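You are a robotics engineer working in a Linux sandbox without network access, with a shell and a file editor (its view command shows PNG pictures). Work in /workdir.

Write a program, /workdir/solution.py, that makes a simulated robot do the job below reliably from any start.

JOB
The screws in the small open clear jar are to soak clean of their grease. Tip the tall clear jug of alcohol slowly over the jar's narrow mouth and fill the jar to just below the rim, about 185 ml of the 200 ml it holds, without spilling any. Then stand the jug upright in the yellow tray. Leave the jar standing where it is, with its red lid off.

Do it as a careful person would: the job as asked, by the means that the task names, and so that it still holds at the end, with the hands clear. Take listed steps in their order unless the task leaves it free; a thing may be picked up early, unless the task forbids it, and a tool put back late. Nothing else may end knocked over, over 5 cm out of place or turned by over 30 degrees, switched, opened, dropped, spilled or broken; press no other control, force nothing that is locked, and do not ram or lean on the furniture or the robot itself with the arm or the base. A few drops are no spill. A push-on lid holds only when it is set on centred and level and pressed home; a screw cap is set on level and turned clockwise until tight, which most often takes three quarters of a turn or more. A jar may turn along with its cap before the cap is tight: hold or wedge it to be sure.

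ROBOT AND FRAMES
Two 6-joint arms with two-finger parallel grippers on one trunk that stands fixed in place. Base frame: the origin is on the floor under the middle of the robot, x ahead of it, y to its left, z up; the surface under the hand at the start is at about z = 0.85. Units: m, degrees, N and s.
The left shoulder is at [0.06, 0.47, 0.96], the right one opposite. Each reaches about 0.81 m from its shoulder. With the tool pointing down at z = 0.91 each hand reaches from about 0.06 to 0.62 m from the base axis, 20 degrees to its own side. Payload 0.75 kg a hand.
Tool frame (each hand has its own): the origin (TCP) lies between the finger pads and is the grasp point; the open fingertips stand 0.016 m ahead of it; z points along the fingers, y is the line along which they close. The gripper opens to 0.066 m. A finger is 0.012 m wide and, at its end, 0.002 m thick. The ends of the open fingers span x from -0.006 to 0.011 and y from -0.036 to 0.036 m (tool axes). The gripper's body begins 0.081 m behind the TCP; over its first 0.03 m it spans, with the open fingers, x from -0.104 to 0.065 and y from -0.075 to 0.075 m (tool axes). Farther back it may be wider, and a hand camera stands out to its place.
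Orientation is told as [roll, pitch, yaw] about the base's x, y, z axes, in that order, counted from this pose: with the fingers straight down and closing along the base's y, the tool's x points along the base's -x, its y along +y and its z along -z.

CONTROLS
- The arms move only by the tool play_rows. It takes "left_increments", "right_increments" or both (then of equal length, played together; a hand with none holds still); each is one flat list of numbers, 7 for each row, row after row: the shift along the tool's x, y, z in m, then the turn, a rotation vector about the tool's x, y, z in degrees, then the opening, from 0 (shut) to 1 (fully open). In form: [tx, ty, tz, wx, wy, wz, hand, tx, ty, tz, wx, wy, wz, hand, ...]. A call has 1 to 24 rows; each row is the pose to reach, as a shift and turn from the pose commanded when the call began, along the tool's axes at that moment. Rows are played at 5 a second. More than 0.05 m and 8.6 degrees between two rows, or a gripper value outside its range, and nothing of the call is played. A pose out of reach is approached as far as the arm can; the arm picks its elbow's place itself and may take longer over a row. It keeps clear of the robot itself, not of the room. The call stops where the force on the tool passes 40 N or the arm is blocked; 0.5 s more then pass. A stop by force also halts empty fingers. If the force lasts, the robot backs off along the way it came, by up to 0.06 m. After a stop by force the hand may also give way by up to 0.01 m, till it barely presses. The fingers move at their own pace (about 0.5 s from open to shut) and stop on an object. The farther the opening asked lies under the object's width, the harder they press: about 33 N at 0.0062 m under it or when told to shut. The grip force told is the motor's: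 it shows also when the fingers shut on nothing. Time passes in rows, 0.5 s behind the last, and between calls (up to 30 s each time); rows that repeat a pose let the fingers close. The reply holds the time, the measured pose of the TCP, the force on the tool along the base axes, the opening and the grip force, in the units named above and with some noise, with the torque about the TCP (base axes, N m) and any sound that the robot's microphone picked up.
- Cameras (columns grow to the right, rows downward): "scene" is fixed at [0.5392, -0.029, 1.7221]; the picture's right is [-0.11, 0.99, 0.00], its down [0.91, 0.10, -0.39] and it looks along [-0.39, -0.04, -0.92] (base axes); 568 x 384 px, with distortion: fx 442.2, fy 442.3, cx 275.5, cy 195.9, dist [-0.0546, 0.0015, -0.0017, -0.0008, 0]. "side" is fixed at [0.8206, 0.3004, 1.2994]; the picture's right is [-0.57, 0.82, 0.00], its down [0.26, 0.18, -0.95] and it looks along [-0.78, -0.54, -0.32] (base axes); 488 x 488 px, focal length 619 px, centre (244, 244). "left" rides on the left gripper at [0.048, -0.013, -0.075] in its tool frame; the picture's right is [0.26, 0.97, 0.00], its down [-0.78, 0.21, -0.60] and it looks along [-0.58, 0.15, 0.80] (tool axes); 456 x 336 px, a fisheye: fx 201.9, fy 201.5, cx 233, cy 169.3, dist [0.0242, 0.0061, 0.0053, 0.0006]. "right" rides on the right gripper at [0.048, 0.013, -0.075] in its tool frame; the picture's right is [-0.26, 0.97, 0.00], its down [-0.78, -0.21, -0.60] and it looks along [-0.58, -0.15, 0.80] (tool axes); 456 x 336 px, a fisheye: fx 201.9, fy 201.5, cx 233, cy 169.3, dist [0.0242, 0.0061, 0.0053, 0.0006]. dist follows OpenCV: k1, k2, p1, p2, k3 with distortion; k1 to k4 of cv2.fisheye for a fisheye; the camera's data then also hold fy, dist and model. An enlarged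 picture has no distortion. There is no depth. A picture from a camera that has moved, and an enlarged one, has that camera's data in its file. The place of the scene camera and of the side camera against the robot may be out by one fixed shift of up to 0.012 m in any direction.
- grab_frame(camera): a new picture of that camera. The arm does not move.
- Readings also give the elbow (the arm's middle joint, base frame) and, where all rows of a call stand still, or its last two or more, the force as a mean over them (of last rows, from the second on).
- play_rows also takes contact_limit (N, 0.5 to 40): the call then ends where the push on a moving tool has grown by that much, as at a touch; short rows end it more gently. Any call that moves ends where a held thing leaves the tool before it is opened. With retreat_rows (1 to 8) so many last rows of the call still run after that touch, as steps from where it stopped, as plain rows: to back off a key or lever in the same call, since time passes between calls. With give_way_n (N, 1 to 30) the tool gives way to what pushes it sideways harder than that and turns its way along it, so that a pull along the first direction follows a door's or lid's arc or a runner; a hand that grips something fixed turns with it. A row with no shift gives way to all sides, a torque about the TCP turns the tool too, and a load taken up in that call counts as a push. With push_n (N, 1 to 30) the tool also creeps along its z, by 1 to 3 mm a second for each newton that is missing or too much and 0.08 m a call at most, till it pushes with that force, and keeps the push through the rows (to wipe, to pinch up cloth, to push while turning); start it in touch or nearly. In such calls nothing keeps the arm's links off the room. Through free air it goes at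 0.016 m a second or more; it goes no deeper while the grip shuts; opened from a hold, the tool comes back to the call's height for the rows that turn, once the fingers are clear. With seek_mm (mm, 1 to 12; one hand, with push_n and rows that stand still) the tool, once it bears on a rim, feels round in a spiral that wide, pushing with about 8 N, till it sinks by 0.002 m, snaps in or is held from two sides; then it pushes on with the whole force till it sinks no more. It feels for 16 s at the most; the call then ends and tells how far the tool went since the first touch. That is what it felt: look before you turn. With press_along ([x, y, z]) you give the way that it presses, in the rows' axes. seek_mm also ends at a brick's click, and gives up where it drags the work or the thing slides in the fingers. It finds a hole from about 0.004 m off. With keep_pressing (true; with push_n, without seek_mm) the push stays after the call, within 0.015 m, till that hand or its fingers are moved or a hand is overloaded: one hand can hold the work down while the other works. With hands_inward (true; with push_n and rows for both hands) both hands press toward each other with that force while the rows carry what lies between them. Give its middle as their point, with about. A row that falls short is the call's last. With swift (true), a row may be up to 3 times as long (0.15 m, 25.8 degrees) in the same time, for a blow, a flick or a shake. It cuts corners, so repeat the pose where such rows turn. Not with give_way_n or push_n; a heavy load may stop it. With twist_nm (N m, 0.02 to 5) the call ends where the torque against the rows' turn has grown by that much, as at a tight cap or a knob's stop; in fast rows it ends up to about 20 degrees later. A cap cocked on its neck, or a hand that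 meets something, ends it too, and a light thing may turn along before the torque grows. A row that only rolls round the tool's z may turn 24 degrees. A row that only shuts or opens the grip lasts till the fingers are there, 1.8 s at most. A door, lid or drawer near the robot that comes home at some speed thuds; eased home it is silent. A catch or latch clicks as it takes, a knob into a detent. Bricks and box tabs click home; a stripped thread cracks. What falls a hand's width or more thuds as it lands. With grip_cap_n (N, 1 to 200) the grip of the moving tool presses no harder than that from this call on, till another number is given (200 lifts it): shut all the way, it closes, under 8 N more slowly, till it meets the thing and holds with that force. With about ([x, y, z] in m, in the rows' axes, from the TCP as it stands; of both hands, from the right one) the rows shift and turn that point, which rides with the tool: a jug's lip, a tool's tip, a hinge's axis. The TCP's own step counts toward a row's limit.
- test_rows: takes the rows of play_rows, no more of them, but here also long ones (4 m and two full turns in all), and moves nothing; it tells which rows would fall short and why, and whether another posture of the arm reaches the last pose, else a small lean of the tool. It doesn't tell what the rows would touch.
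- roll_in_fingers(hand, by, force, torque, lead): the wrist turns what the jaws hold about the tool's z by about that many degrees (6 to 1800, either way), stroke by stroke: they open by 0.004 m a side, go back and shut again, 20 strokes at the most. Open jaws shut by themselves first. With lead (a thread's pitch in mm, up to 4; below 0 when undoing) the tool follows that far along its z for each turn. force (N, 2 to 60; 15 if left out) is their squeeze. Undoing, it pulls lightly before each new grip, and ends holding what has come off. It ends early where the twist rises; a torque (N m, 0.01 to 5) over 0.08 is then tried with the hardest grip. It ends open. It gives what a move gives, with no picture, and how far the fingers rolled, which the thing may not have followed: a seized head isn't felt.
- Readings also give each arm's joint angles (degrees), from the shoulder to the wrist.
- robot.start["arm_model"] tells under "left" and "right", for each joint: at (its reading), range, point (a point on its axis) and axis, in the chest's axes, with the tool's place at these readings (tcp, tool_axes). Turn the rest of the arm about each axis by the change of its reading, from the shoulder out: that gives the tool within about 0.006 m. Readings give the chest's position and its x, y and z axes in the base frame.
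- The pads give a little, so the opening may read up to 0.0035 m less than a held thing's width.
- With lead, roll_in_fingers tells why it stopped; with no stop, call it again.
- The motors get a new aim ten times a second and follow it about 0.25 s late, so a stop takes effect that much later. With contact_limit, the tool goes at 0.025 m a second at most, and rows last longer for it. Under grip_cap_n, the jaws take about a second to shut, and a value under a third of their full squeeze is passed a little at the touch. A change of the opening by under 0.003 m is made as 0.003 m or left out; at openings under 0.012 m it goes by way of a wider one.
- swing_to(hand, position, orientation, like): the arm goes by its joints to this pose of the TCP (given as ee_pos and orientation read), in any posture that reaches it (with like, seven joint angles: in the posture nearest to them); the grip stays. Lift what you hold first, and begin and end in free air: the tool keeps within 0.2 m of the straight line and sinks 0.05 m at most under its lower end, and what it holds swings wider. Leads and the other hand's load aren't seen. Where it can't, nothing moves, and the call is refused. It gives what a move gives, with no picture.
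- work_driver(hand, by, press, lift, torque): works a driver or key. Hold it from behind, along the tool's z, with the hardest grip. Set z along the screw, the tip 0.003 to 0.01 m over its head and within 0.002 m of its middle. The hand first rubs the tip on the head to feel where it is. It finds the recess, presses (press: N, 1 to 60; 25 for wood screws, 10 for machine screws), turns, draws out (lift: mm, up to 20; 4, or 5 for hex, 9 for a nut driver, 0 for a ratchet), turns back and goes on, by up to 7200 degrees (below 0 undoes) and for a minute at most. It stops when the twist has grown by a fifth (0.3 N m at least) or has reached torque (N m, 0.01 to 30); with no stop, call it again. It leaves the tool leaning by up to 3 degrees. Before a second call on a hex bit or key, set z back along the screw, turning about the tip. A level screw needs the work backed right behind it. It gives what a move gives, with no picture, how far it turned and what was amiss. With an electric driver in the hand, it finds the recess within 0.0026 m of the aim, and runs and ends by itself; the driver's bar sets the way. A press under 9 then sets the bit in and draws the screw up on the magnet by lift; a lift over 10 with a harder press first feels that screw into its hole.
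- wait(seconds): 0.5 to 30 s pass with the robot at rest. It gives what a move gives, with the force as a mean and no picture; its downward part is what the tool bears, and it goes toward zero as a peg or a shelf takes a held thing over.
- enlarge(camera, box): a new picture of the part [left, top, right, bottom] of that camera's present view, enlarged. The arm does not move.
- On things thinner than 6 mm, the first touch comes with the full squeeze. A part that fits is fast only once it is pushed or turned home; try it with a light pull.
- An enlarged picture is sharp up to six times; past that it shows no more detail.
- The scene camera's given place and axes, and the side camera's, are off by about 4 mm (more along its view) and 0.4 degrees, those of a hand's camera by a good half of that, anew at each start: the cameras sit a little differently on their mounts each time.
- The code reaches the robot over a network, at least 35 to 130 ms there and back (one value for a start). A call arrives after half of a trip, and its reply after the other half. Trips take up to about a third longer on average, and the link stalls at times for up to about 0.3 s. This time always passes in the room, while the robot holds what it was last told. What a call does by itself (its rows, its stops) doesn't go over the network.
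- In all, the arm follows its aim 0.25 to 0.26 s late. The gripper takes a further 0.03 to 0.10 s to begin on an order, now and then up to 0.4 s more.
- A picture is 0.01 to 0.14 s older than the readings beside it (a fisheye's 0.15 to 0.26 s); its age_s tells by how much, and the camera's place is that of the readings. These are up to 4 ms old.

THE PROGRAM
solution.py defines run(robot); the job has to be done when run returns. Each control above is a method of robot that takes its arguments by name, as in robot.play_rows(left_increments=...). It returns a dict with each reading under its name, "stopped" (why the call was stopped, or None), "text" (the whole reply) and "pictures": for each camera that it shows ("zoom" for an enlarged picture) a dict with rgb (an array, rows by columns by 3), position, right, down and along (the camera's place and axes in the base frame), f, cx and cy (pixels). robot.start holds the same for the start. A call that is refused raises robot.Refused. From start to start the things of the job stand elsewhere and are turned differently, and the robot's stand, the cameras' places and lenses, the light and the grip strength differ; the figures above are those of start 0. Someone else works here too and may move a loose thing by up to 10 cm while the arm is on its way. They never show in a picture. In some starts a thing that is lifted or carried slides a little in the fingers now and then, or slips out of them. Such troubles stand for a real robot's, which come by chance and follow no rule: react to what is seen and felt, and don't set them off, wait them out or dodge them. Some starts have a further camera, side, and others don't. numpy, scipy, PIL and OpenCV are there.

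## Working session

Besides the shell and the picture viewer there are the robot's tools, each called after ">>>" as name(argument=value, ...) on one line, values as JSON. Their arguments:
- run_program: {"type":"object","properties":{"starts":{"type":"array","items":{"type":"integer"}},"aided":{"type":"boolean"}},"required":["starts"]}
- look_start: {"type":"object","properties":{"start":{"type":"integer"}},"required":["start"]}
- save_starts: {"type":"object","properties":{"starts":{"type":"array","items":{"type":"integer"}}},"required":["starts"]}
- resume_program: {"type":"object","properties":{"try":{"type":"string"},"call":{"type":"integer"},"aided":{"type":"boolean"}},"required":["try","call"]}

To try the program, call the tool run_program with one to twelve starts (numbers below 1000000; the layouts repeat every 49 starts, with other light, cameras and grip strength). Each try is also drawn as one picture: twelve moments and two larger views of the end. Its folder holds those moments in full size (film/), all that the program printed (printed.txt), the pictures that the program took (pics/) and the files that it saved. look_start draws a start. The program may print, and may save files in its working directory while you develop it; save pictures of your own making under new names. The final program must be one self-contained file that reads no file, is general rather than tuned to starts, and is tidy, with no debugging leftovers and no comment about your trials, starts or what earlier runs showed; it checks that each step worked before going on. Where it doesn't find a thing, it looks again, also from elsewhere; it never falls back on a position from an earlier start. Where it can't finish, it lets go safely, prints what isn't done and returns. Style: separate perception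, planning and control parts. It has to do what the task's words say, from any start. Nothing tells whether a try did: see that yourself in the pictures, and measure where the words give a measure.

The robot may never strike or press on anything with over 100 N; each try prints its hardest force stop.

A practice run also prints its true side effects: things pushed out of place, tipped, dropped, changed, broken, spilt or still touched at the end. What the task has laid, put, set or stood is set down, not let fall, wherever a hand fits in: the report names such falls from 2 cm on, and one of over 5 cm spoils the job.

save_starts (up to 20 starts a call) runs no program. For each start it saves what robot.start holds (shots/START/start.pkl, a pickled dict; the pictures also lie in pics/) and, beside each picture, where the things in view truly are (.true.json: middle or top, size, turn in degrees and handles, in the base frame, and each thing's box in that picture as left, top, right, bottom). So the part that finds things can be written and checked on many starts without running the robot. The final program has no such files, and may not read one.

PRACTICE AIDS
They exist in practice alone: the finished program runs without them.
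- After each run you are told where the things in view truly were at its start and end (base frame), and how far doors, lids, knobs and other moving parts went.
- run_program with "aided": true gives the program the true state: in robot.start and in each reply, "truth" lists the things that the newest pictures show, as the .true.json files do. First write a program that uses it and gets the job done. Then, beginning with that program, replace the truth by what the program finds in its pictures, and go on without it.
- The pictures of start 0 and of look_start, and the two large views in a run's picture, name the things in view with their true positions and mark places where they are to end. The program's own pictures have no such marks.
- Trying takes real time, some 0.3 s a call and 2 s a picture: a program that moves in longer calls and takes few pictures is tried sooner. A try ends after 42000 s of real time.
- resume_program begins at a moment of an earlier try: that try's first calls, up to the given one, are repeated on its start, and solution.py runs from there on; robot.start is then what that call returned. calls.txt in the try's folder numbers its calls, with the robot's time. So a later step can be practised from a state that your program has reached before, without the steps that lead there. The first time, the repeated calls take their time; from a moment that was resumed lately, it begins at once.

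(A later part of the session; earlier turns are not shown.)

```bash
cd /workdir; cat src/d_* src/e_* src/g_* src/h_*
```

```text
# ================================================================ perception: the liquid

JUG_DEPTH = 0.116
JUG_ML_PER_M3 = 1.06e6


def jug_bore(depth):
    """The jug's inner radius at a depth below its rim."""
    return JUG_RIM_R - JUG_WALL - JUG_TAPER * depth


def jug_volume(depth):
    """Millilitres in the upright jug when the surface lies at this depth below the rim."""
    a, b = jug_bore(depth), jug_bore(JUG_DEPTH)
    return JUG_ML_PER_M3 * np.pi * (JUG_DEPTH - depth) * (a * a + a * b + b * b) / 3


def jug_holds(tilt):
    """Millilitres that the jug holds below its lip at a tilt."""
    depth = (np.arange(100) + 0.5) / 100 * JUG_DEPTH
    r = jug_bore(depth)
    a = np.clip((jug_bore(0) - depth / np.tan(np.radians(np.asarray(tilt))[..., None])) / r, -1, 1)
    return JUG_ML_PER_M3 * JUG_DEPTH * (r * r * (np.arccos(a) - a * np.sqrt(1 - a * a))).mean(-1)


TILTS = np.arange(87.0, 20.0, -1.0)
HELD_AT_TILTS = jug_holds(TILTS)


def tilt_holding(volume):
    """The tilt at which this much liquid just reaches the lip."""
    return float(np.interp(volume, HELD_AT_TILTS, TILTS))


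def jug_surface(view, jug):
    """The depth of the liquid's surface below the standing jug's rim, and how clearly its edge shows."""
    depths = np.arange(0.025, 0.108, 0.0005)
    image = np.log(view.channels(0.8)[0] + 20)
    s = spokes(axis_of(jug), 90)
    points = origin(jug) - depths[:, None, None] * axis_of(jug) + jug_bore(depths)[:, None, None] * s
    uv, normals = trace(view, points, np.cross(s, axis_of(jug)))
    darker_inside = sample(image, uv + 1.2 * normals) - sample(image, uv - 1.2 * normals)
    scores = (np.tanh(darker_inside / 0.06) * sample(view.lit(), uv)).mean(1)
    return float(depths[scores.argmax()]), float(scores.max())



JAR_ML = 200.0
LEVEL_STEP = 0.0005
LEVELS = np.arange(0.004 - RING_HEIGHT, RING_TO_MOUTH + 1e-6, LEVEL_STEP)


def jar_bore(level):
    """The jar's inner radius at a height above its ring."""
    return np.interp(level, [-0.018, -0.002], [JAR_BODY_R - 0.002, JAR_NECK_R - 0.002])


JAR_VOLUMES = JAR_ML * np.cumsum(jar_bore(LEVELS) ** 2) / np.sum(jar_bore(LEVELS) ** 2)


def unrest(views):
    """From 0 to 1, how much each pixel changes over pictures taken one after another from the same place."""
    frames = np.array([np.log(cv2.GaussianBlur(view.rgb, (0, 0), 1.2) + 20) for view in views])
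    frames -= np.median(frames - frames[0], axis=(1, 2), keepdims=True)
    spread = norm(frames.std(0))
    slope = norm(norm(np.stack(np.gradient(frames.mean(0), axis=(0, 1)), -1)))
    change = (spread / (3 * np.median(spread) + 0.3 * slope)) ** 2
    return np.float32(change / (1 + change))


def jar_content(views, ring, expected, doubt):
    """Millilitres in the jar, and how clearly that shows, from quick pictures taken just after pouring.

    The liquid is as clear as the jar, but its surface still ripples while all else stands still.
    """
    view, up = views[0], axis_of(ring)
    moving, clear = unrest(views), np.float32(view.redness() < 0.25)
    away = unit(np.cross(up, np.cross(origin(ring) - view.position, up)))
    heights = LEVELS[0] + np.arange(-16, len(LEVELS) + 16) * LEVEL_STEP
    window, scores = np.linspace(1, 0.2, 16), 0
    for side in (1, -1):
        wall = side * jar_bore(heights)[:, None, None] * (turn(up, np.linspace(-70, 70, 57)) @ away)
        uv = view.project(origin(ring) + heights[:, None, None] * up + wall)
        weights = sample(clear, uv)
        sums = [(sample(moving, uv) * weights).mean(1), weights.mean(1) + 1e-3]
        below, above = (np.divide(*(np.convolve(s, kernel, "valid") for s in sums))
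                        for kernel in (np.append(np.zeros(17), window), np.append(window[::-1], np.zeros(17))))
        scores = scores + side * (below - above) / 2
    scores = cv2.GaussianBlur(scores, (0, 0), 2.5).ravel()
    best = (scores - 0.01 * ((JAR_VOLUMES - expected) / doubt) ** 2).argmax()
    return float(JAR_VOLUMES[best]), float(scores[best])

# ================================================================ planning: the arms

ROWS_PER_SECOND, ROWS_PER_CALL = 5, 24
PARK_JOINTS = np.radians([0, -20, 90, 0, 110, 0])
PLAN_EASE, LEAST_EASE = 10.0, 3.0
MACHINES_X = 0.71

# Balls (x, y, z, radius) in the tool frame that together enclose a hand, and the radius of a forearm.
HAND_BALLS = np.array([[0, 0.025, -0.005, 0.022], [0, -0.025, -0.005, 0.022], [0, 0.04, -0.05, 0.035],
                       [0, -0.04, -0.05, 0.035], [0, 0.045, -0.105, 0.04], [0, -0.045, -0.105, 0.04],
                       [0.055, 0, -0.085, 0.025], [-0.06, 0, -0.11, 0.035], [-0.11, 0, -0.125, 0.05],
                       [0, 0, -0.16, 0.05]])
FOREARM_R = 0.05
ARM_RADII = np.append(HAND_BALLS[:, 3], [FOREARM_R] * 4)


class Linkage:
    """Closed-form kinematics of one arm, for one pose or many.

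    The joints, in radians, are waist, shoulder, elbow, forearm roll, wrist bend and wrist twist.
    """

    def __init__(self, start, name):
        model = start["arm_model"][name]
        points = np.array(model["point"])
        self.name, self.side = name, 1 if name == "left" else -1
        self.shoulder = np.array(start["chest position"]) + points[1]
        self.upper, self.fore = norm(points[3] - points[1]), norm(points[5] - points[3])
        self.hand = norm(np.array(model["tcp"]) - points[5])
        self.camera = np.array([0.048, -0.013 * self.side, -0.075])

    def wrist(self, T):
        return origin(T) - self.hand * axis_of(T)

    def waist(self, T):
        return azimuth(self.wrist(T) - self.shoulder)

    @staticmethod
    def limbs(waist, shoulder, elbow):
        """The directions of the upper arm, the forearm and the elbow's axis."""
        out = heading(np.degrees(waist))
        upper, fore = (np.sin(a)[..., None] * out + np.cos(a)[..., None] * UP for a in (shoulder, shoulder + elbow))
        return upper, fore, np.cross(UP, out)

    def joints(self, T):
        d = self.wrist(T) - self.shoulder
        waist = np.arctan2(d[..., 1], d[..., 0])
        elbow = np.arccos(np.clip((dot(d, d) - self.upper ** 2 - self.fore ** 2) / (2 * self.upper * self.fore), -1, 1))
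        shoulder = np.arccos(unit(d)[..., 2]) - np.arctan2(self.fore * np.sin(elbow),
                                                           self.upper + self.fore * np.cos(elbow))
        _, fore, across = self.limbs(waist, shoulder, elbow)
        y, z = T[..., :3, 1], axis_of(T)
        hinge = unit(np.cross(fore, z))
        return np.stack([waist, shoulder, elbow, np.arctan2(dot(np.cross(across, hinge), fore), dot(across, hinge)),
                         np.arccos(np.clip(dot(fore, z), -1, 1)),
                         np.arctan2(dot(np.cross(hinge, y), z), dot(hinge, y))], -1)

    def tool(self, q):
        upper, fore, across = self.limbs(q[..., 0], q[..., 1], q[..., 2])
        roll, bend, twist = q[..., 3:4], q[..., 4:5], q[..., 5:6]
        hinge = np.cos(roll) * across + np.sin(roll) * np.cross(fore, across)
        z = np.cos(bend) * fore + np.sin(bend) * np.cross(hinge, fore)
        y = np.cos(twist) * hinge + np.sin(twist) * np.cross(z, hinge)
        return pose(np.stack([np.cross(y, z), y, z], -1),
                    self.shoulder + self.upper * upper + self.fore * fore + self.hand * z)

    def balls(self, T):
        """The centres of the balls that enclose hand and forearm; their radii are ARM_RADII."""
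        q = self.joints(T)
        fore = self.limbs(q[..., 0], q[..., 1], q[..., 2])[1]
        back = np.linspace(0, 0.8, 4)[:, None] * self.fore
        return np.concatenate([apply(T, HAND_BALLS[:, :3]), self.wrist(T)[..., None, :] - back * fore[..., None, :]], -2)

    def ease(self, T):
        """How far a pose stays inside the arm's reach and short of the machines, in degrees or units of 2 mm.

        An arm that is almost straight counts as out of reach: there its own friction reads as a large force.
        """
        waist, shoulder, elbow, roll, bend, twist = np.moveaxis(np.degrees(self.joints(T)), -1, 0)
        front = (apply(T, HAND_BALLS[:, :3])[..., 0] + HAND_BALLS[:, 3]).max(-1)
        return np.min([elbow - 26, 150 - elbow, 2 * (69 - shoulder), shoulder + 50, 124 - bend, bend - 8,
                       160 - abs(roll), 165 - abs(twist), 130 - abs(waist), 500 * (MACHINES_X + 0.02 - front)], 0)

    def by_joints(self, A, B, count=40):
        """The way from one pose to another with all joints moving evenly."""
        return self.tool(np.linspace(self.joints(A), self.joints(B), count))

    def drawn_back(self, T, degrees):
        """A pose raised by swinging the wrist up about the shoulder, which needs no more reach."""
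        d = self.wrist(T) - self.shoulder
        return shifted(T, turn(np.cross(d, UP), degrees) @ d - d)


def ball_gap(a, radii_a, b, radii_b):
    """The least gap between two sets of balls."""
    return (norm(a[..., :, None, :] - b[..., None, :, :]) - radii_a[:, None] - radii_b).min((-1, -2))

# ================================================================ control: one arm

TOOL_DOWN = np.diag([-1.0, 1.0, -1.0])

# How far each joint trails its command under load (sag) and friction (play); both grow with the wrist's reach.
JOINT_SAG, SAG_PER_METRE = np.radians([[0, 1.3, -0.75, 0, 0, 0], [0, -4.8, 1.7, 0, 0, 0]])
JOINT_PLAY, PLAY_PER_METRE = np.radians([[0.2, 0.37, 0.42, 0.35, 0.33, 0.33], [0, 1.75, 0, 0, 0, 0]])


class Setback(Exception):
    """A step did not work out; the job is taken up again from a fresh look at the bench."""


class Slip(Setback):
    """The jug slid in the fingers or left them."""


def stretches(path, speed, rate):
    """Cuts a dense path into eased runs of rows, one for each call; speed and rate of turn are peak values."""
    distance, angle = separation(path[:-1], path[1:])
    times = np.append(0, np.cumsum(np.maximum(distance / speed, angle / rate) + 1e-9))
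    rows = np.pi / 2 * ROWS_PER_SECOND * times[-1]
    calls = int(rows // ROWS_PER_CALL) + 1
    for call in range(calls):
        wanted = (call + eased(max(2, int(rows / calls) + 1))) / calls * times[-1]
        places = np.minimum(np.interp(wanted, times, np.arange(len(path))), len(path) - 1 - 1e-6)
        yield [blend(path[int(i)], path[int(i) + 1], [i % 1])[0] for i in places]


def take_picture(robot, camera):
    return View(robot.grab_frame(camera=camera)["pictures"][camera])


def enlarge(robot, camera, view, point, reach):
    """An enlarged picture of what lies round a point, for a camera that has not moved since it took view."""
    return View(robot.enlarge(camera=camera, box=view.box_around(point, reach))["pictures"]["zoom"])


class Arm:
    """Moves one arm along tool poses, leading each joint by what its friction and load hold back."""

    def __init__(self, robot, name):
        self.robot, self.name = robot, name
        self.links = Linkage(robot.start, name)
        self.opening = 1.0
        self.take_reading(robot.start)
        self.mount = inverse(View(robot.start["pictures"][name]).pose()) @ self.pose
        self.command, self.sag = self.pose, JOINT_SAG

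    def take_reading(self, reply):
        R = Rotation.from_euler("xyz", reply[self.name + "_orientation"], degrees=True).as_matrix()
        self.pose = pose(R @ TOOL_DOWN, reply[self.name + "_ee_pos"])
        self.gap = reply[self.name + "_finger_gap"]

    def look(self):
        view = take_picture(self.robot, self.name)
        self.pose = view.pose() @ self.mount
        return view

    def play(self, commands):
        """Sends one command a row."""
        steps = inverse(self.command) @ np.array(commands)
        rows = np.column_stack([origin(steps), Rotation.from_matrix(steps[:, :3, :3]).as_rotvec(degrees=True),
                                np.full(len(steps), self.opening)])
        try:
            reply = self.robot.play_rows(**{self.name + "_increments": rows.ravel().tolist()})
        except self.robot.Refused as refusal:
            raise Setback(f"a move of the {self.name} arm was refused ({refusal})") from None
        self.take_reading(reply)
        if reply["stopped"]:
            self.command = self.pose
            raise Setback(f"the {self.name} arm was stopped ({reply['stopped']})")
        self.command = commands[-1]

    def drag(self, T):
        """Each joint's sag and play at a tool pose."""
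        reach = norm((self.links.wrist(T) - self.links.shoulder)[:2])
        return self.sag + reach * SAG_PER_METRE, JOINT_PLAY + reach * PLAY_PER_METRE

    def lead(self, poses):
        """The commands under which the tool should pass through these poses, and each joint's last sense."""
        held = self.links.joints(self.pose)
        offset = self.links.joints(self.command) - held
        commands, sense = [], np.zeros(6)
        for T in poses:
            wanted, (sag, play) = self.links.joints(T), self.drag(T)
            moving = np.abs(wanted - held) > np.radians(0.06)
            sense = np.where(moving, np.sign(wanted - held), sense)
            aim = np.where(sense != 0, sag + sense * play, offset)
            offset = offset + np.clip(aim - offset, -np.radians(1.5), np.radians(1.5))
            held = np.where(moving, wanted, held)
            commands.append(self.links.tool(held + offset))
        return commands, sense

    def follow(self, poses, in_free_air=True):
        """Plays one pose a row; in free air, it learns each joint's sag from how far it trails its command."""
        before = self.links.joints(self.pose)
        commands, sense = self.lead(poses)
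        self.play(commands)
        if in_free_air:
            now, (sag, play) = self.links.joints(self.pose), self.drag(self.pose)
            lag = self.links.joints(self.command) - now - sag
            slid = (np.abs(now - before) > np.radians(0.15)) & (sense != 0)
            self.sag = self.sag + 0.7 * (lag - np.where(slid, sense * play, np.clip(lag, -play, play)))

    def glide(self, path, speed, rate):
        for poses in stretches(path, speed, rate):
            self.follow(poses)

    def move(self, T, speed=0.08, rate=20.0):
        self.glide(np.array([self.pose, T]), speed, rate)

    def swing(self, T):
        self.glide(self.links.by_joints(self.pose, T), 0.17, 32.0)

    def park(self):
        parked = self.links.tool(PARK_JOINTS)
        if separation(self.pose, parked)[0] > 0.04:
            self.swing(parked)

    def set_opening(self, *openings):
        for self.opening in openings:
            self.play([self.command] * 3)
# ================================================================ control: looking over the bench

JAR_FOUND, JUG_FOUND, TRAY_FOUND = 0.6, 0.5, 0.6
LOOKOUTS = np.radians([[-30, -10, 70, 0, 115, -30], [-60, 10, 50, 0, 115, -60]])


def find_jar(view, closer):
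    """The centre of the jar's ring, or None. closer(point, reach) gives an enlarged picture."""
    fits = [fit_ring(view, standing(place), 0.008, *view.doubt()) for place in jar_candidates(view)]
    for ring, share in sorted(fits, key=lambda fit: -fit[1])[:2]:
        if share > 0.3:
            ring, share = fit_ring(closer(origin(ring), 0.06), ring, 0.006, *view.doubt())
            if share > JAR_FOUND:
                return view.at_height(origin(ring), TABLE_Z + RING_HEIGHT)
    return None


def find_jug(view, closer, hints):
    """The centre of the standing jug's rim, or None. hints are places where it was last stood."""
    fits = [fit_jug(view, standing(place), 0.025, *view.doubt()) for place in [*hints, *jug_candidates(view)]]
    for jug, quality in sorted(fits, key=lambda fit: -fit[1])[:3]:
        if quality > 0.3:
            jug = standing(view.at_height(origin(jug), TABLE_Z + JUG_HEIGHT))
            jug, quality = fit_jug(closer(origin(jug) - 0.05 * UP, 0.09), jug, 0.012, *view.doubt())
            if quality > JUG_FOUND:
                return view.at_height(origin(jug), TABLE_Z + JUG_HEIGHT)
    return None


def viewpoints(robot, arms):
    """Names cameras one after another: the fixed ones, then those on the hands, each brought over the bench."""
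    yield "scene"
    if "side" in robot.start["pictures"]:
        yield "side"
    for arm in arms:
        mirror = np.array([arm.links.side, 1, 1, 1, 1, arm.links.side])
        for joints in LOOKOUTS:
            arm.swing(arm.links.tool(joints * mirror))
            yield arm.name
        arm.park()


def survey(robot, arms, hints):
    """Finds the jug, the jar and the tray with the arms out of the way."""
    for arm in arms:
        arm.park()
    jug = jar = tray = overview = None
    for camera in viewpoints(robot, arms):
        view = take_picture(robot, camera)
        overview = overview or view

        def closer(point, reach):
            return enlarge(robot, camera, view, point, reach)

        jar = find_jar(view, closer) if jar is None else jar
        jug = find_jug(view, closer, hints) if jug is None else jug
        if tray is None:
            tray, share = find_tray(view)
            tray = tray if share > TRAY_FOUND else None
        missing = [name for name, found in (("jug", jug), ("jar", jar), ("tray", tray)) if found is None]
        if not missing:
            for arm in arms:
                arm.park()
            return Bench(jug, jar, tray, Clutter(overview, jug, jar), overview)
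    raise Setback("no camera shows the " + " or the ".join(missing))
```

```bash
cd /workdir; cat src/f_*
```

```text
# ================================================================ planning: holding and carrying the jug

YAWS = np.arange(-180.0, 180.0, 10.0)
FINGERS_CLEAR = 0.026
JUG_HULL = np.vstack([cylinder_points([(-0.5 * JUG_HEIGHT, JUG_RIM_R), (-JUG_HEIGHT, JUG_FOOT_R)]), -JUG_HEIGHT * UP])
JUG_BALLS, JUG_BALL_RADII = np.outer([-0.02, -0.06, -0.10], UP), np.full(3, 0.045)


def jug_pose(lip, yaw, tilt, up=UP):
    """The jug with its lip at a point, tipped by tilt towards the direction yaw. Its x axis points at the lip."""
    R = turn_onto(UP, up) @ turn(UP, yaw) @ turn([0, 1, 0], tilt)
    return pose(R, lip - JUG_RIM_R * R[..., :, 0])


def lip_of(jug, up):
    """The lowest point of the tipped jug's rim."""
    return origin(jug) + JUG_RIM_R * unit(dot(axis_of(jug), up) * axis_of(jug) - up)


def facing(ring, jug):
    """The ring's pose, turned about its axis till x points the way the jug is tipped."""
    up = axis_of(ring)
    aside = unit(np.cross(up, axis_of(jug)))
    return pose(np.column_stack([np.cross(aside, up), aside, up]), origin(ring))


def lip_state(ring, jug):
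    """How far the lip lies ahead of, beside and above the ring's centre, and the jug's tilt."""
    up = axis_of(ring)
    return np.append(apply(inverse(facing(ring, jug)), lip_of(jug, up)), angle_between(up, axis_of(jug)))


def ring_for(state, jug, up):
    """The ring's pose that puts the jug into a lip state, with its axis as near to up as that allows."""
    up = turn(np.cross(axis_of(jug), up), state[3]) @ axis_of(jug)
    ring = facing(standing(np.zeros(3), up), jug)
    return shifted(ring, lip_of(jug, up) - apply(ring, state[:3]))


def jar_gap(jug, jar):
    """The gap between the jug and the jar whose ring is centred at jar."""
    p = apply(inverse(jug), JAR_POINTS + jar)
    beside = norm(p[..., :2]) - JUG_RIM_R - JUG_TAPER * p[..., 2]
    beyond = np.maximum(p[..., 2], -JUG_HEIGHT - p[..., 2])
    outside = np.hypot(np.maximum(beside, 0), np.maximum(beyond, 0))
    return (outside + np.minimum(np.maximum(beside, beyond), 0)).min(-1)


class Grip:
    """How an arm holds the jug: held is the jug's pose in the tool frame, up is the vertical as that arm reads it."""

    def __init__(self, links, held, up=UP):
        self.links, self.held, self.up = links, held, up

    @classmethod
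    def pinch(cls, links, lean, surface=0.054, up=UP):
        """A pinch on the wall as deep as it stays dry, with the jug on the side that the hand's camera sees best.

        Leaning the fingers along the wall gains reach, but holds less steadily.
        """
        depth = float(np.clip(surface - 0.020, 0.018, 0.034 - 0.0003 * lean))
        x, y = links.side * np.array([0, 1.0, 0]), links.side * np.array([1.0, 0, 0])
        R = turn([0, 1, 0], -np.degrees(JUG_TAPER)) @ np.column_stack([x, y, -UP]) @ turn([0, 1, 0], -lean)
        radius = JUG_RIM_R - JUG_WALL / 2 - JUG_TAPER * depth
        pads = 0.004 + 0.4 * depth * np.tan(np.radians(lean))
        return cls(links, inverse(pose(R, [-radius, 0, -depth] - pads * x)), up)

    def skewed(self, skew):
        """The same hold, with the lip this far round the rim from the point opposite the fingers."""
        opposite = azimuth(self.links.side * self.held[1, :3])
        return Grip(self.links, self.held @ pose(turn(UP, opposite + skew), np.zeros(3)), self.up)

    def depth(self):
        """How far below the rim the fingers hold."""
        return float(-origin(inverse(self.held))[2])

    def tool(self, jug):
        return jug @ inverse(self.held)

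    def ease(self, jug):
        return self.links.ease(self.tool(jug))

    def balls(self, jug):
        """Centres and radii of balls that enclose the arm and the jug."""
        return (np.concatenate([self.links.balls(self.tool(jug)), apply(jug, JUG_BALLS)], -2),
                np.append(ARM_RADII, JUG_BALL_RADII))

    def stand(self, places):
        """For each place of its rim's centre, the standing jug's pose that this grip reaches best, and the ease."""
        places = np.atleast_2d(places)
        jugs = pose(turn_onto(UP, self.up) @ turn(UP, YAWS), places[:, None])
        tools = self.tool(jugs)
        ease = np.minimum(self.links.ease(tools), self.links.ease(shifted(tools, (self.depth() + FINGERS_CLEAR) * UP)))
        best = (np.minimum(ease, 25) - np.abs(self.links.joints(tools)[..., 5])).argmax(1)
        return jugs[np.arange(len(places)), best], ease[np.arange(len(places)), best]

    def stance(self, jug):
        """The wrist's place with the jug's yaw, tilt and roll."""
        angles = Rotation.from_matrix(turn_onto(self.up, UP) @ jug[:3, :3]).as_euler("ZYX", degrees=True)
        return np.append(self.links.wrist(self.tool(jug)), angles)

    def jug_at(self, stances):
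        R = Rotation.from_euler("ZYX", stances[..., 3:].reshape(-1, 3), degrees=True).as_matrix()
        R = turn_onto(UP, self.up) @ R.reshape(stances.shape[:-1] + (3, 3)) @ self.held[:3, :3].T
        return pose(R, stances[..., :3] + self.links.hand * R[..., :, 2]) @ self.held


def reaching_pinch(links, lean, surface, jug):
    """The pinch on a standing jug with the least lean, from a given one on, that is within reach; or None."""
    for more in (0, 4, 8, 12):
        grip = Grip.pinch(links, lean + more, surface)
        if links.ease(shifted(grip.tool(jug), np.outer([0, grip.depth() + FINGERS_CLEAR], UP))).min() > 2:
            return grip
    return None


def plan_carry(grip, start, goal, jar, headroom, other_arm):
    """Tool poses that take the held jug between two poses clear of the bench, the jar and the other arm, or None.

    headroom(jugs) tells how much lower the jug could safely be. The way is a cubic curve, improved by random trials,
    that keeps the jug as low and as upright as it can: that is where a slip does least harm.
    """
    a, b = grip.stance(start), grip.stance(goal)
    twists = np.degrees([grip.links.joints(grip.tool(jug))[5] for jug in (start, goal)])
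    expected = wrapped(grip.links.waist(grip.tool(goal)) - grip.links.waist(grip.tool(start))) - twists[1] + twists[0]
    b[3] = a[3] + expected + wrapped(b[3] - a[3] - expected)

    def along(inner, samples):
        s = np.linspace(0, 1, samples)[:, None]
        return grip.jug_at((1 - s) ** 3 * a + 3 * s * (1 - s) * (np.hstack([1 - s, s]) @ inner) + s ** 3 * b)

    def short_of(values, wanted, slack):
        """By how much each way falls below what is wanted, or below what its ends allow."""
        return np.maximum(min(wanted, values[0, 0] - slack, values[0, -1] - slack) - values.min(1), 0)

    random, count, best = np.random.default_rng(0), 160, np.linspace(a, b, 4)[1:3]
    for spread in (1.0, 1.0, 0.5, 0.3, 0.15):
        sizes = np.linspace(0, spread, count)[:, None, None] * np.append([0.16] * 3, 0.7 * np.abs(b - a)[3:])
        inner = best + random.uniform(-1, 1, (count, 2, 6)) * sizes
        inner[..., 3:] = np.clip(inner[..., 3:], np.minimum(a, b)[3:], np.maximum(a, b)[3:])
        jugs = along(inner, 25)
        ease = grip.ease(jugs)
        faults = (short_of(ease, LEAST_EASE, 0.5) / 500 + short_of(headroom(jugs), 0.0, 0.001) +
                  short_of(jar_gap(jugs, jar), 0.03, 0.002) +
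                  short_of(ball_gap(*grip.balls(jugs), other_arm, ARM_RADII), 0.03, 0.005))
        feet = apply(jugs, -JUG_HEIGHT * UP)
        harm = feet[:, 1:, 2] - TABLE_Z + 0.001 * angle_between(axis_of(jugs[:, 1:]), grip.up)
        steps = np.diff(feet, axis=1)
        cost = ((norm(steps) * (1 + 25 * harm)).sum(1) + 2 * norm(np.diff(steps, axis=1)).sum(1) +
                0.02 * short_of(ease, 2 * PLAN_EASE, 0.0) + 100 * faults)
        best, fault = inner[cost.argmin()], faults[cost.argmin()]
    return grip.tool(along(best, 80)) if fault < 0.003 else None


# ================================================================ planning: the pour

STAGE_TILT, LAST_TILT = 28.0, 82.0
STAGE_FOOT_Z = TABLE_Z + JAR_HEIGHT + 0.022
WALL_CLEARANCE = 0.003
AIM_AFTER_BRIM, AIM_AHEAD = [3.0, 17.0], [0.002, -0.002]
ONSET_RATE, TIP_RATE = 8.0, 4.0
CUT_OFF = eased(4)
CUT_OFF_TILT, CUT_OFF_RISE = 11.0, 0.004
FLOW_PER_SQUARE_DEGREE, CLING_TILT = 1.2, 1.8
SKEW_COSTS = {0: 0.0, 20: 0.1, -20: 0.1, 35: 0.35, -35: 0.35, 50: 0.8, -50: 0.8}


def pouring_pose(ring, yaw, tilt, brim, raised=0.0):
    """The jug at a tilt over the jar, its wall just clear of the jar's rim.

    brim is the tilt at which the liquid first reaches the lip. The first thin flow clings to the wall and runs
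    back along it, a full flow leaps forward, so the lip starts beyond the mouth's middle and then draws back.
    """
    up, tilt = axis_of(ring), np.asarray(tilt, float)
    ahead = np.interp(tilt - brim, AIM_AFTER_BRIM, AIM_AHEAD)
    slope = np.radians(90 - tilt) - JUG_TAPER
    height = RING_TO_MOUTH + (JAR_NECK_R + ahead) * np.tan(slope) + WALL_CLEARANCE / np.cos(slope) + raised
    lip = origin(ring) + ahead[..., None] * (heading(yaw) @ turn_onto(UP, up).T) + height[..., None] * up
    return jug_pose(lip, yaw, tilt, up)


def portion_tilts(start, brim, peak):
    """The jug's tilt in each row of one portion, up to the peak and back.

    A mere trickle breaks up into spray, so the flow is started and cut off promptly and kept steady in between.
    """
    flowing = np.clip(brim + 4, start, peak)
    times = np.cumsum([0, (flowing - start) / ONSET_RATE, (peak - flowing) / TIP_RATE])
    rows = int(np.clip(round(times[-1] * ROWS_PER_SECOND), 2, ROWS_PER_CALL - len(CUT_OFF)))
    return np.append(np.interp(np.linspace(0, times[-1], rows + 1)[1:], times, [start, flowing, peak]),
                     peak - CUT_OFF_TILT * CUT_OFF)


def poured(volume, tilts):
    """Millilitres that leave the jug along rows of tilts: its lip is a weir, with the head given by the tilt."""
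    left, steps = volume, 4
    for tilt in np.interp(np.arange(0.5 / steps, len(tilts) - 1, 1 / steps), np.arange(len(tilts)), tilts):
        head = max(tilt - tilt_holding(left), CLING_TILT)
        left -= FLOW_PER_SQUARE_DEGREE * (head ** 2 - CLING_TILT ** 2) / (steps * ROWS_PER_SECOND)
    return volume - left


def plan_portion(ring, yaw, volume, start, wanted):
    """The jug's pose in each row of a portion of so many millilitres."""
    brim = tilt_holding(volume)
    low, high = max(start, brim), LAST_TILT + 2
    for _ in range(12):
        peak = (low + high) / 2
        tilts = portion_tilts(start, brim, peak)
        low, high = (peak, high) if poured(volume, [start, *tilts]) < wanted else (low, peak)
    back = np.append(np.zeros(len(tilts) - len(CUT_OFF)), CUT_OFF)
    return pouring_pose(ring, yaw, tilts, brim - CUT_OFF_TILT * back, CUT_OFF_RISE * back)


def approach_pose(ring, yaw, brim):
    """The jug over the jar, not yet pouring, with room for what is not yet known precisely."""
    return pouring_pose(ring, yaw, brim - 7, brim, 0.022)


def stage_pose(grip, jar, yaw):
    """Where the slightly tipped jug waits: above the jar's height and as near to the jar as the arm reaches."""
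    lip = jar - 0.03 * heading(yaw)
    lip[2] = STAGE_FOOT_Z + JUG_HEIGHT * np.cos(np.radians(STAGE_TILT))
    inwards = heading(azimuth(grip.links.shoulder - jar))
    jugs = jug_pose(lip + np.arange(0, 0.2, 0.01)[:, None] * inwards, yaw, STAGE_TILT, grip.up)
    return jugs[np.minimum(grip.ease(jugs), PLAN_EASE + 4).argmax()]


def watching_poses(links, jar, yaw):
    """Tool poses, each with a cost, from which the other hand sees the jar's neck and the jug from the side.

    The hand is upside down, so that its camera lies low, and looks through the gap between its open fingers.
    """
    bearing, distance, pitch = mesh([-130, -115, -100, -85, -70, -55, 55, 70, 85, 100, 115, 130],
                                    [0.23, 0.27, 0.31, 0.35, 0.39], [10, 18, 26]).T
    back = np.cos(np.radians(16)) * heading(yaw + bearing) + np.sin(np.radians(16)) * UP
    eyes = jar + 0.015 * UP + distance[:, None] * back
    sight = unit(jar + 0.015 * UP - 0.03 * heading(yaw) - eyes) @ turn(UP, -8 * links.side).T
    y = unit(np.cross(UP, sight))
    z = (turn(y, pitch) @ sight[:, :, None])[..., 0]
    R = np.stack([np.cross(y, z), y, z], -1)
    cost = 0.4 * ((np.abs(bearing) - 90) / 30) ** 2 + 4 * (distance - 0.23) + 0.015 * (pitch - 10)
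    return pose(R, eyes - R @ links.camera), cost


def plan_watch(links, grip, jugs, jar, yaw):
    """The best pose for the watching hand while the jug goes through these poses, with its cost; or None."""
    poses, cost = watching_poses(links, jar, yaw)
    balls, radii = grip.balls(jugs)
    eyes = apply(poses, links.camera)
    sight = np.linspace(jar + 0.01 * UP, eyes, 12, axis=1)
    hand = len(HAND_BALLS)
    usable = ((links.ease(poses) >= PLAN_EASE) &
              (ball_gap(links.balls(poses)[:, None], ARM_RADII, balls, radii).min(1) > 0.035) &
              (ball_gap(sight[:, None], np.zeros(12), balls[:, :hand], radii[:hand]).min(1) > 0.005))
    for i in sorted(np.flatnonzero(usable), key=lambda i: cost[i]):
        way = links.balls(links.by_joints(links.tool(PARK_JOINTS), poses[i], 14))
        if ball_gap(way, ARM_RADII, balls[0], radii).min() > 0.03 and (way[..., 2] - ARM_RADII).min() > TABLE_Z + 0.09:
            return poses[i], cost[i]
    return None


class PourPlan:
    def __init__(self, cost, yaw, skew, stage, watch):
        self.cost, self.yaw, self.skew, self.stage, self.watch = cost, yaw, skew, stage, watch


def plan_pour(grip, watcher, jar, brim, room, least_ease, failed_yaws=()):
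    """The best direction in which to pour with this grip, or None. room(points) tells how free the bench is."""
    ring, tilts = standing(jar, grip.up), np.linspace(brim - 2, LAST_TILT, 8)
    jugs = np.array([[approach_pose(ring, yaw, brim), *pouring_pose(ring, yaw, tilts, brim)] for yaw in YAWS])
    costs = []
    for skew, skew_cost in SKEW_COSTS.items():
        tools = grip.skewed(skew).tool(jugs)
        ease = grip.links.ease(tools).min(1)
        joint_steps = np.degrees(np.abs(np.diff(grip.links.joints(tools[:, 1:]), axis=1))).max((1, 2))
        costs.append(np.where(ease >= least_ease, skew_cost + 0.06 * np.maximum(20 - ease, 0), np.inf) +
                     0.25 * np.maximum(joint_steps / (tilts[1] - tilts[0]) - 1.3, 0) ** 2)
    crowded = np.maximum(1 - room(apply(jugs[:, 1], [JUG_FOOT_R, 0, -JUG_HEIGHT])) / 0.035, 0)
    failures = sum(np.abs(wrapped(YAWS - failed)) < 15 for failed in failed_yaws)
    skews, costs = np.array(list(SKEW_COSTS))[np.argmin(costs, 0)], np.min(costs, 0) + 1.2 * crowded + 2 * failures
    best = None
    for i in np.argsort(costs):
        if costs[i] < (best.cost if best else np.inf):
            skewed = grip.skewed(skews[i])
            stage = stage_pose(skewed, jar, YAWS[i])
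            watch = plan_watch(watcher, skewed, np.array([stage, *jugs[i, ::2]]), jar, YAWS[i])
            if watch and (best is None or costs[i] + watch[1] < best.cost):
                best = PourPlan(costs[i] + watch[1], YAWS[i], skews[i], stage, watch[0])
    return best


# ================================================================ planning: which hand does what

TAKING_COSTS = {0: 0.0, 10: 0.1, 20: 0.3, 30: 0.7, 38: 1.4}
POURING_COSTS = {0: 0.0, 10: 0.2, 20: 1.5}
RELAY_COST, FAILURE_COST = 1.3, 0.7
LOW_LIFT, HIGH_LIFT = 0.022, 0.052


class Bench:
    """Where things stand: the centres of the jug's rim and the jar's ring, the tray's pose and the clutter."""

    def __init__(self, jug, jar, tray, clutter, overview):
        self.jug, self.jar, self.tray, self.clutter, self.overview = jug, jar, tray, clutter, overview

    def in_tray(self, place, margin):
        """Whether the jug, standing at a place, keeps this far from the tray's sides."""
        return bool((np.abs(apply(inverse(self.tray), place)[:2]) < TRAY_HALF - JUG_FOOT_R - margin).all())

    def headroom(self, jugs):
        """How much lower the carried jug could be: it may pass low over bare bench top, higher over the rest."""
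        points = apply(jugs, JUG_HULL)
        beside_tray = (np.abs((points - origin(self.tray)) @ self.tray[:3, :2]) - TRAY_HALF).max(-1)
        lift = np.interp(np.minimum(self.clutter.room(points), beside_tray), [0.012, 0.03], [HIGH_LIFT, LOW_LIFT])
        return (points[..., 2] - TABLE_Z - lift).min(-1)

    def free_spots(self):
        """Places (of the jug's rim) on bare bench top where the jug may be stood for a while, each with a cost."""
        spots = mesh(np.arange(0.32, 0.58, 0.015), np.arange(-0.45, 0.46, 0.015), [TABLE_Z + JUG_HEIGHT])
        room = np.minimum(self.clutter.room(spots), norm((spots - self.jar)[:, :2]) - JAR_BODY_R - 0.015)
        free = room > JUG_FOOT_R + 0.016
        return spots[free], 30 * np.maximum(0.072 - room[free], 0)


def tray_spots(tray):
    """Places (of the jug's rim) for the jug standing in the tray, each with a cost."""
    shifts = mesh(np.linspace(-0.04, 0.04, 9), [-0.01, 0, 0.01], [JUG_HEIGHT + TRAY_FLOOR - TRAY_HEIGHT])
    return apply(tray, shifts), 4 * np.abs(shifts[:, 0]) + 30 * np.abs(shifts[:, 1])


def strain(ease):
    """What it costs to take or stand the jug with so little ease."""
    return np.where(ease >= LEAST_EASE, 0.02 * np.maximum(20 - ease, 0) + 0.4 * np.maximum(PLAN_EASE - ease, 0), np.inf)


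def best_stand(grip, spots, costs):
    """The jug's pose at the cheapest spot that the grip reaches, or None."""
    if not len(spots):
        return None
    jugs, ease = grip.stand(spots)
    costs = costs + strain(ease)
    return jugs[costs.argmin()] if np.isfinite(costs.min()) else None


class Leg:
    """One trip of the jug in one hand: whether it pours on the way, and whether it ends in the tray.

    If it does not, spot_costs tells how good each of the bench's free spots is for the legs that follow.
    """

    def __init__(self, cost, name, lean, pours, to_tray, spot_costs):
        self.cost, self.name, self.lean = cost, name, lean
        self.pours, self.to_tray, self.spot_costs = pours, to_tray, spot_costs


def plan_leg(linkages, bench, brim, filled, failed):
    """The first leg of the cheapest way to finish the job, handing the jug over on the bench if need be; or None.

    failed lists the hands, each with its lean, whose legs went wrong before.
    """
    spots, spot_costs = bench.free_spots()
    places = np.vstack([bench.jug, spots])
    spot_costs = np.append(np.inf, spot_costs + RELAY_COST)
    in_tray, tray_costs = tray_spots(bench.tray)
    choices, reach, placing, pouring = [], [], [], []
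    for links, other in (linkages, linkages[::-1]):
        for lean in TAKING_COSTS:
            grip, plan = Grip.pinch(links, lean), None
            choices.append((links.name, lean))
            reach.append(strain(grip.stand(places)[1]))
            placing.append((tray_costs + strain(grip.stand(in_tray)[1])).min())
            if lean in POURING_COSTS and not filled:
                plan = plan_pour(grip, other, bench.jar, brim, bench.clutter.room, LEAST_EASE + 3)
            pouring.append(plan.cost + POURING_COSTS[lean] if plan else np.inf)
    reach, placing, pouring = np.array(reach), np.array(placing), np.array(pouring)
    taking = reach + np.array([[TAKING_COSTS[choice[1]] + FAILURE_COST * failed.count(choice)] for choice in choices])

    to_finish = spot_costs + (taking + placing[:, None]).min(0)
    ending = np.minimum(placing, (reach + to_finish).min(1))
    to_pour = spot_costs + (taking + (pouring + ending)[:, None]).min(0)
    legs = []
    for i, choice in enumerate(choices):
        to_tray = placing[i] <= ending[i]
        legs.append(Leg(taking[i, 0] + ending[i] + (0 if filled else pouring[i]), *choice, not filled, to_tray,
                        to_finish[1:]))
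        if not filled:
            legs.append(Leg(taking[i, 0] + (reach[i] + to_pour).min(), *choice, False, False, to_pour[1:]))
    best = min(legs, key=lambda leg: leg.cost)
    return best if np.isfinite(best.cost) else None
```

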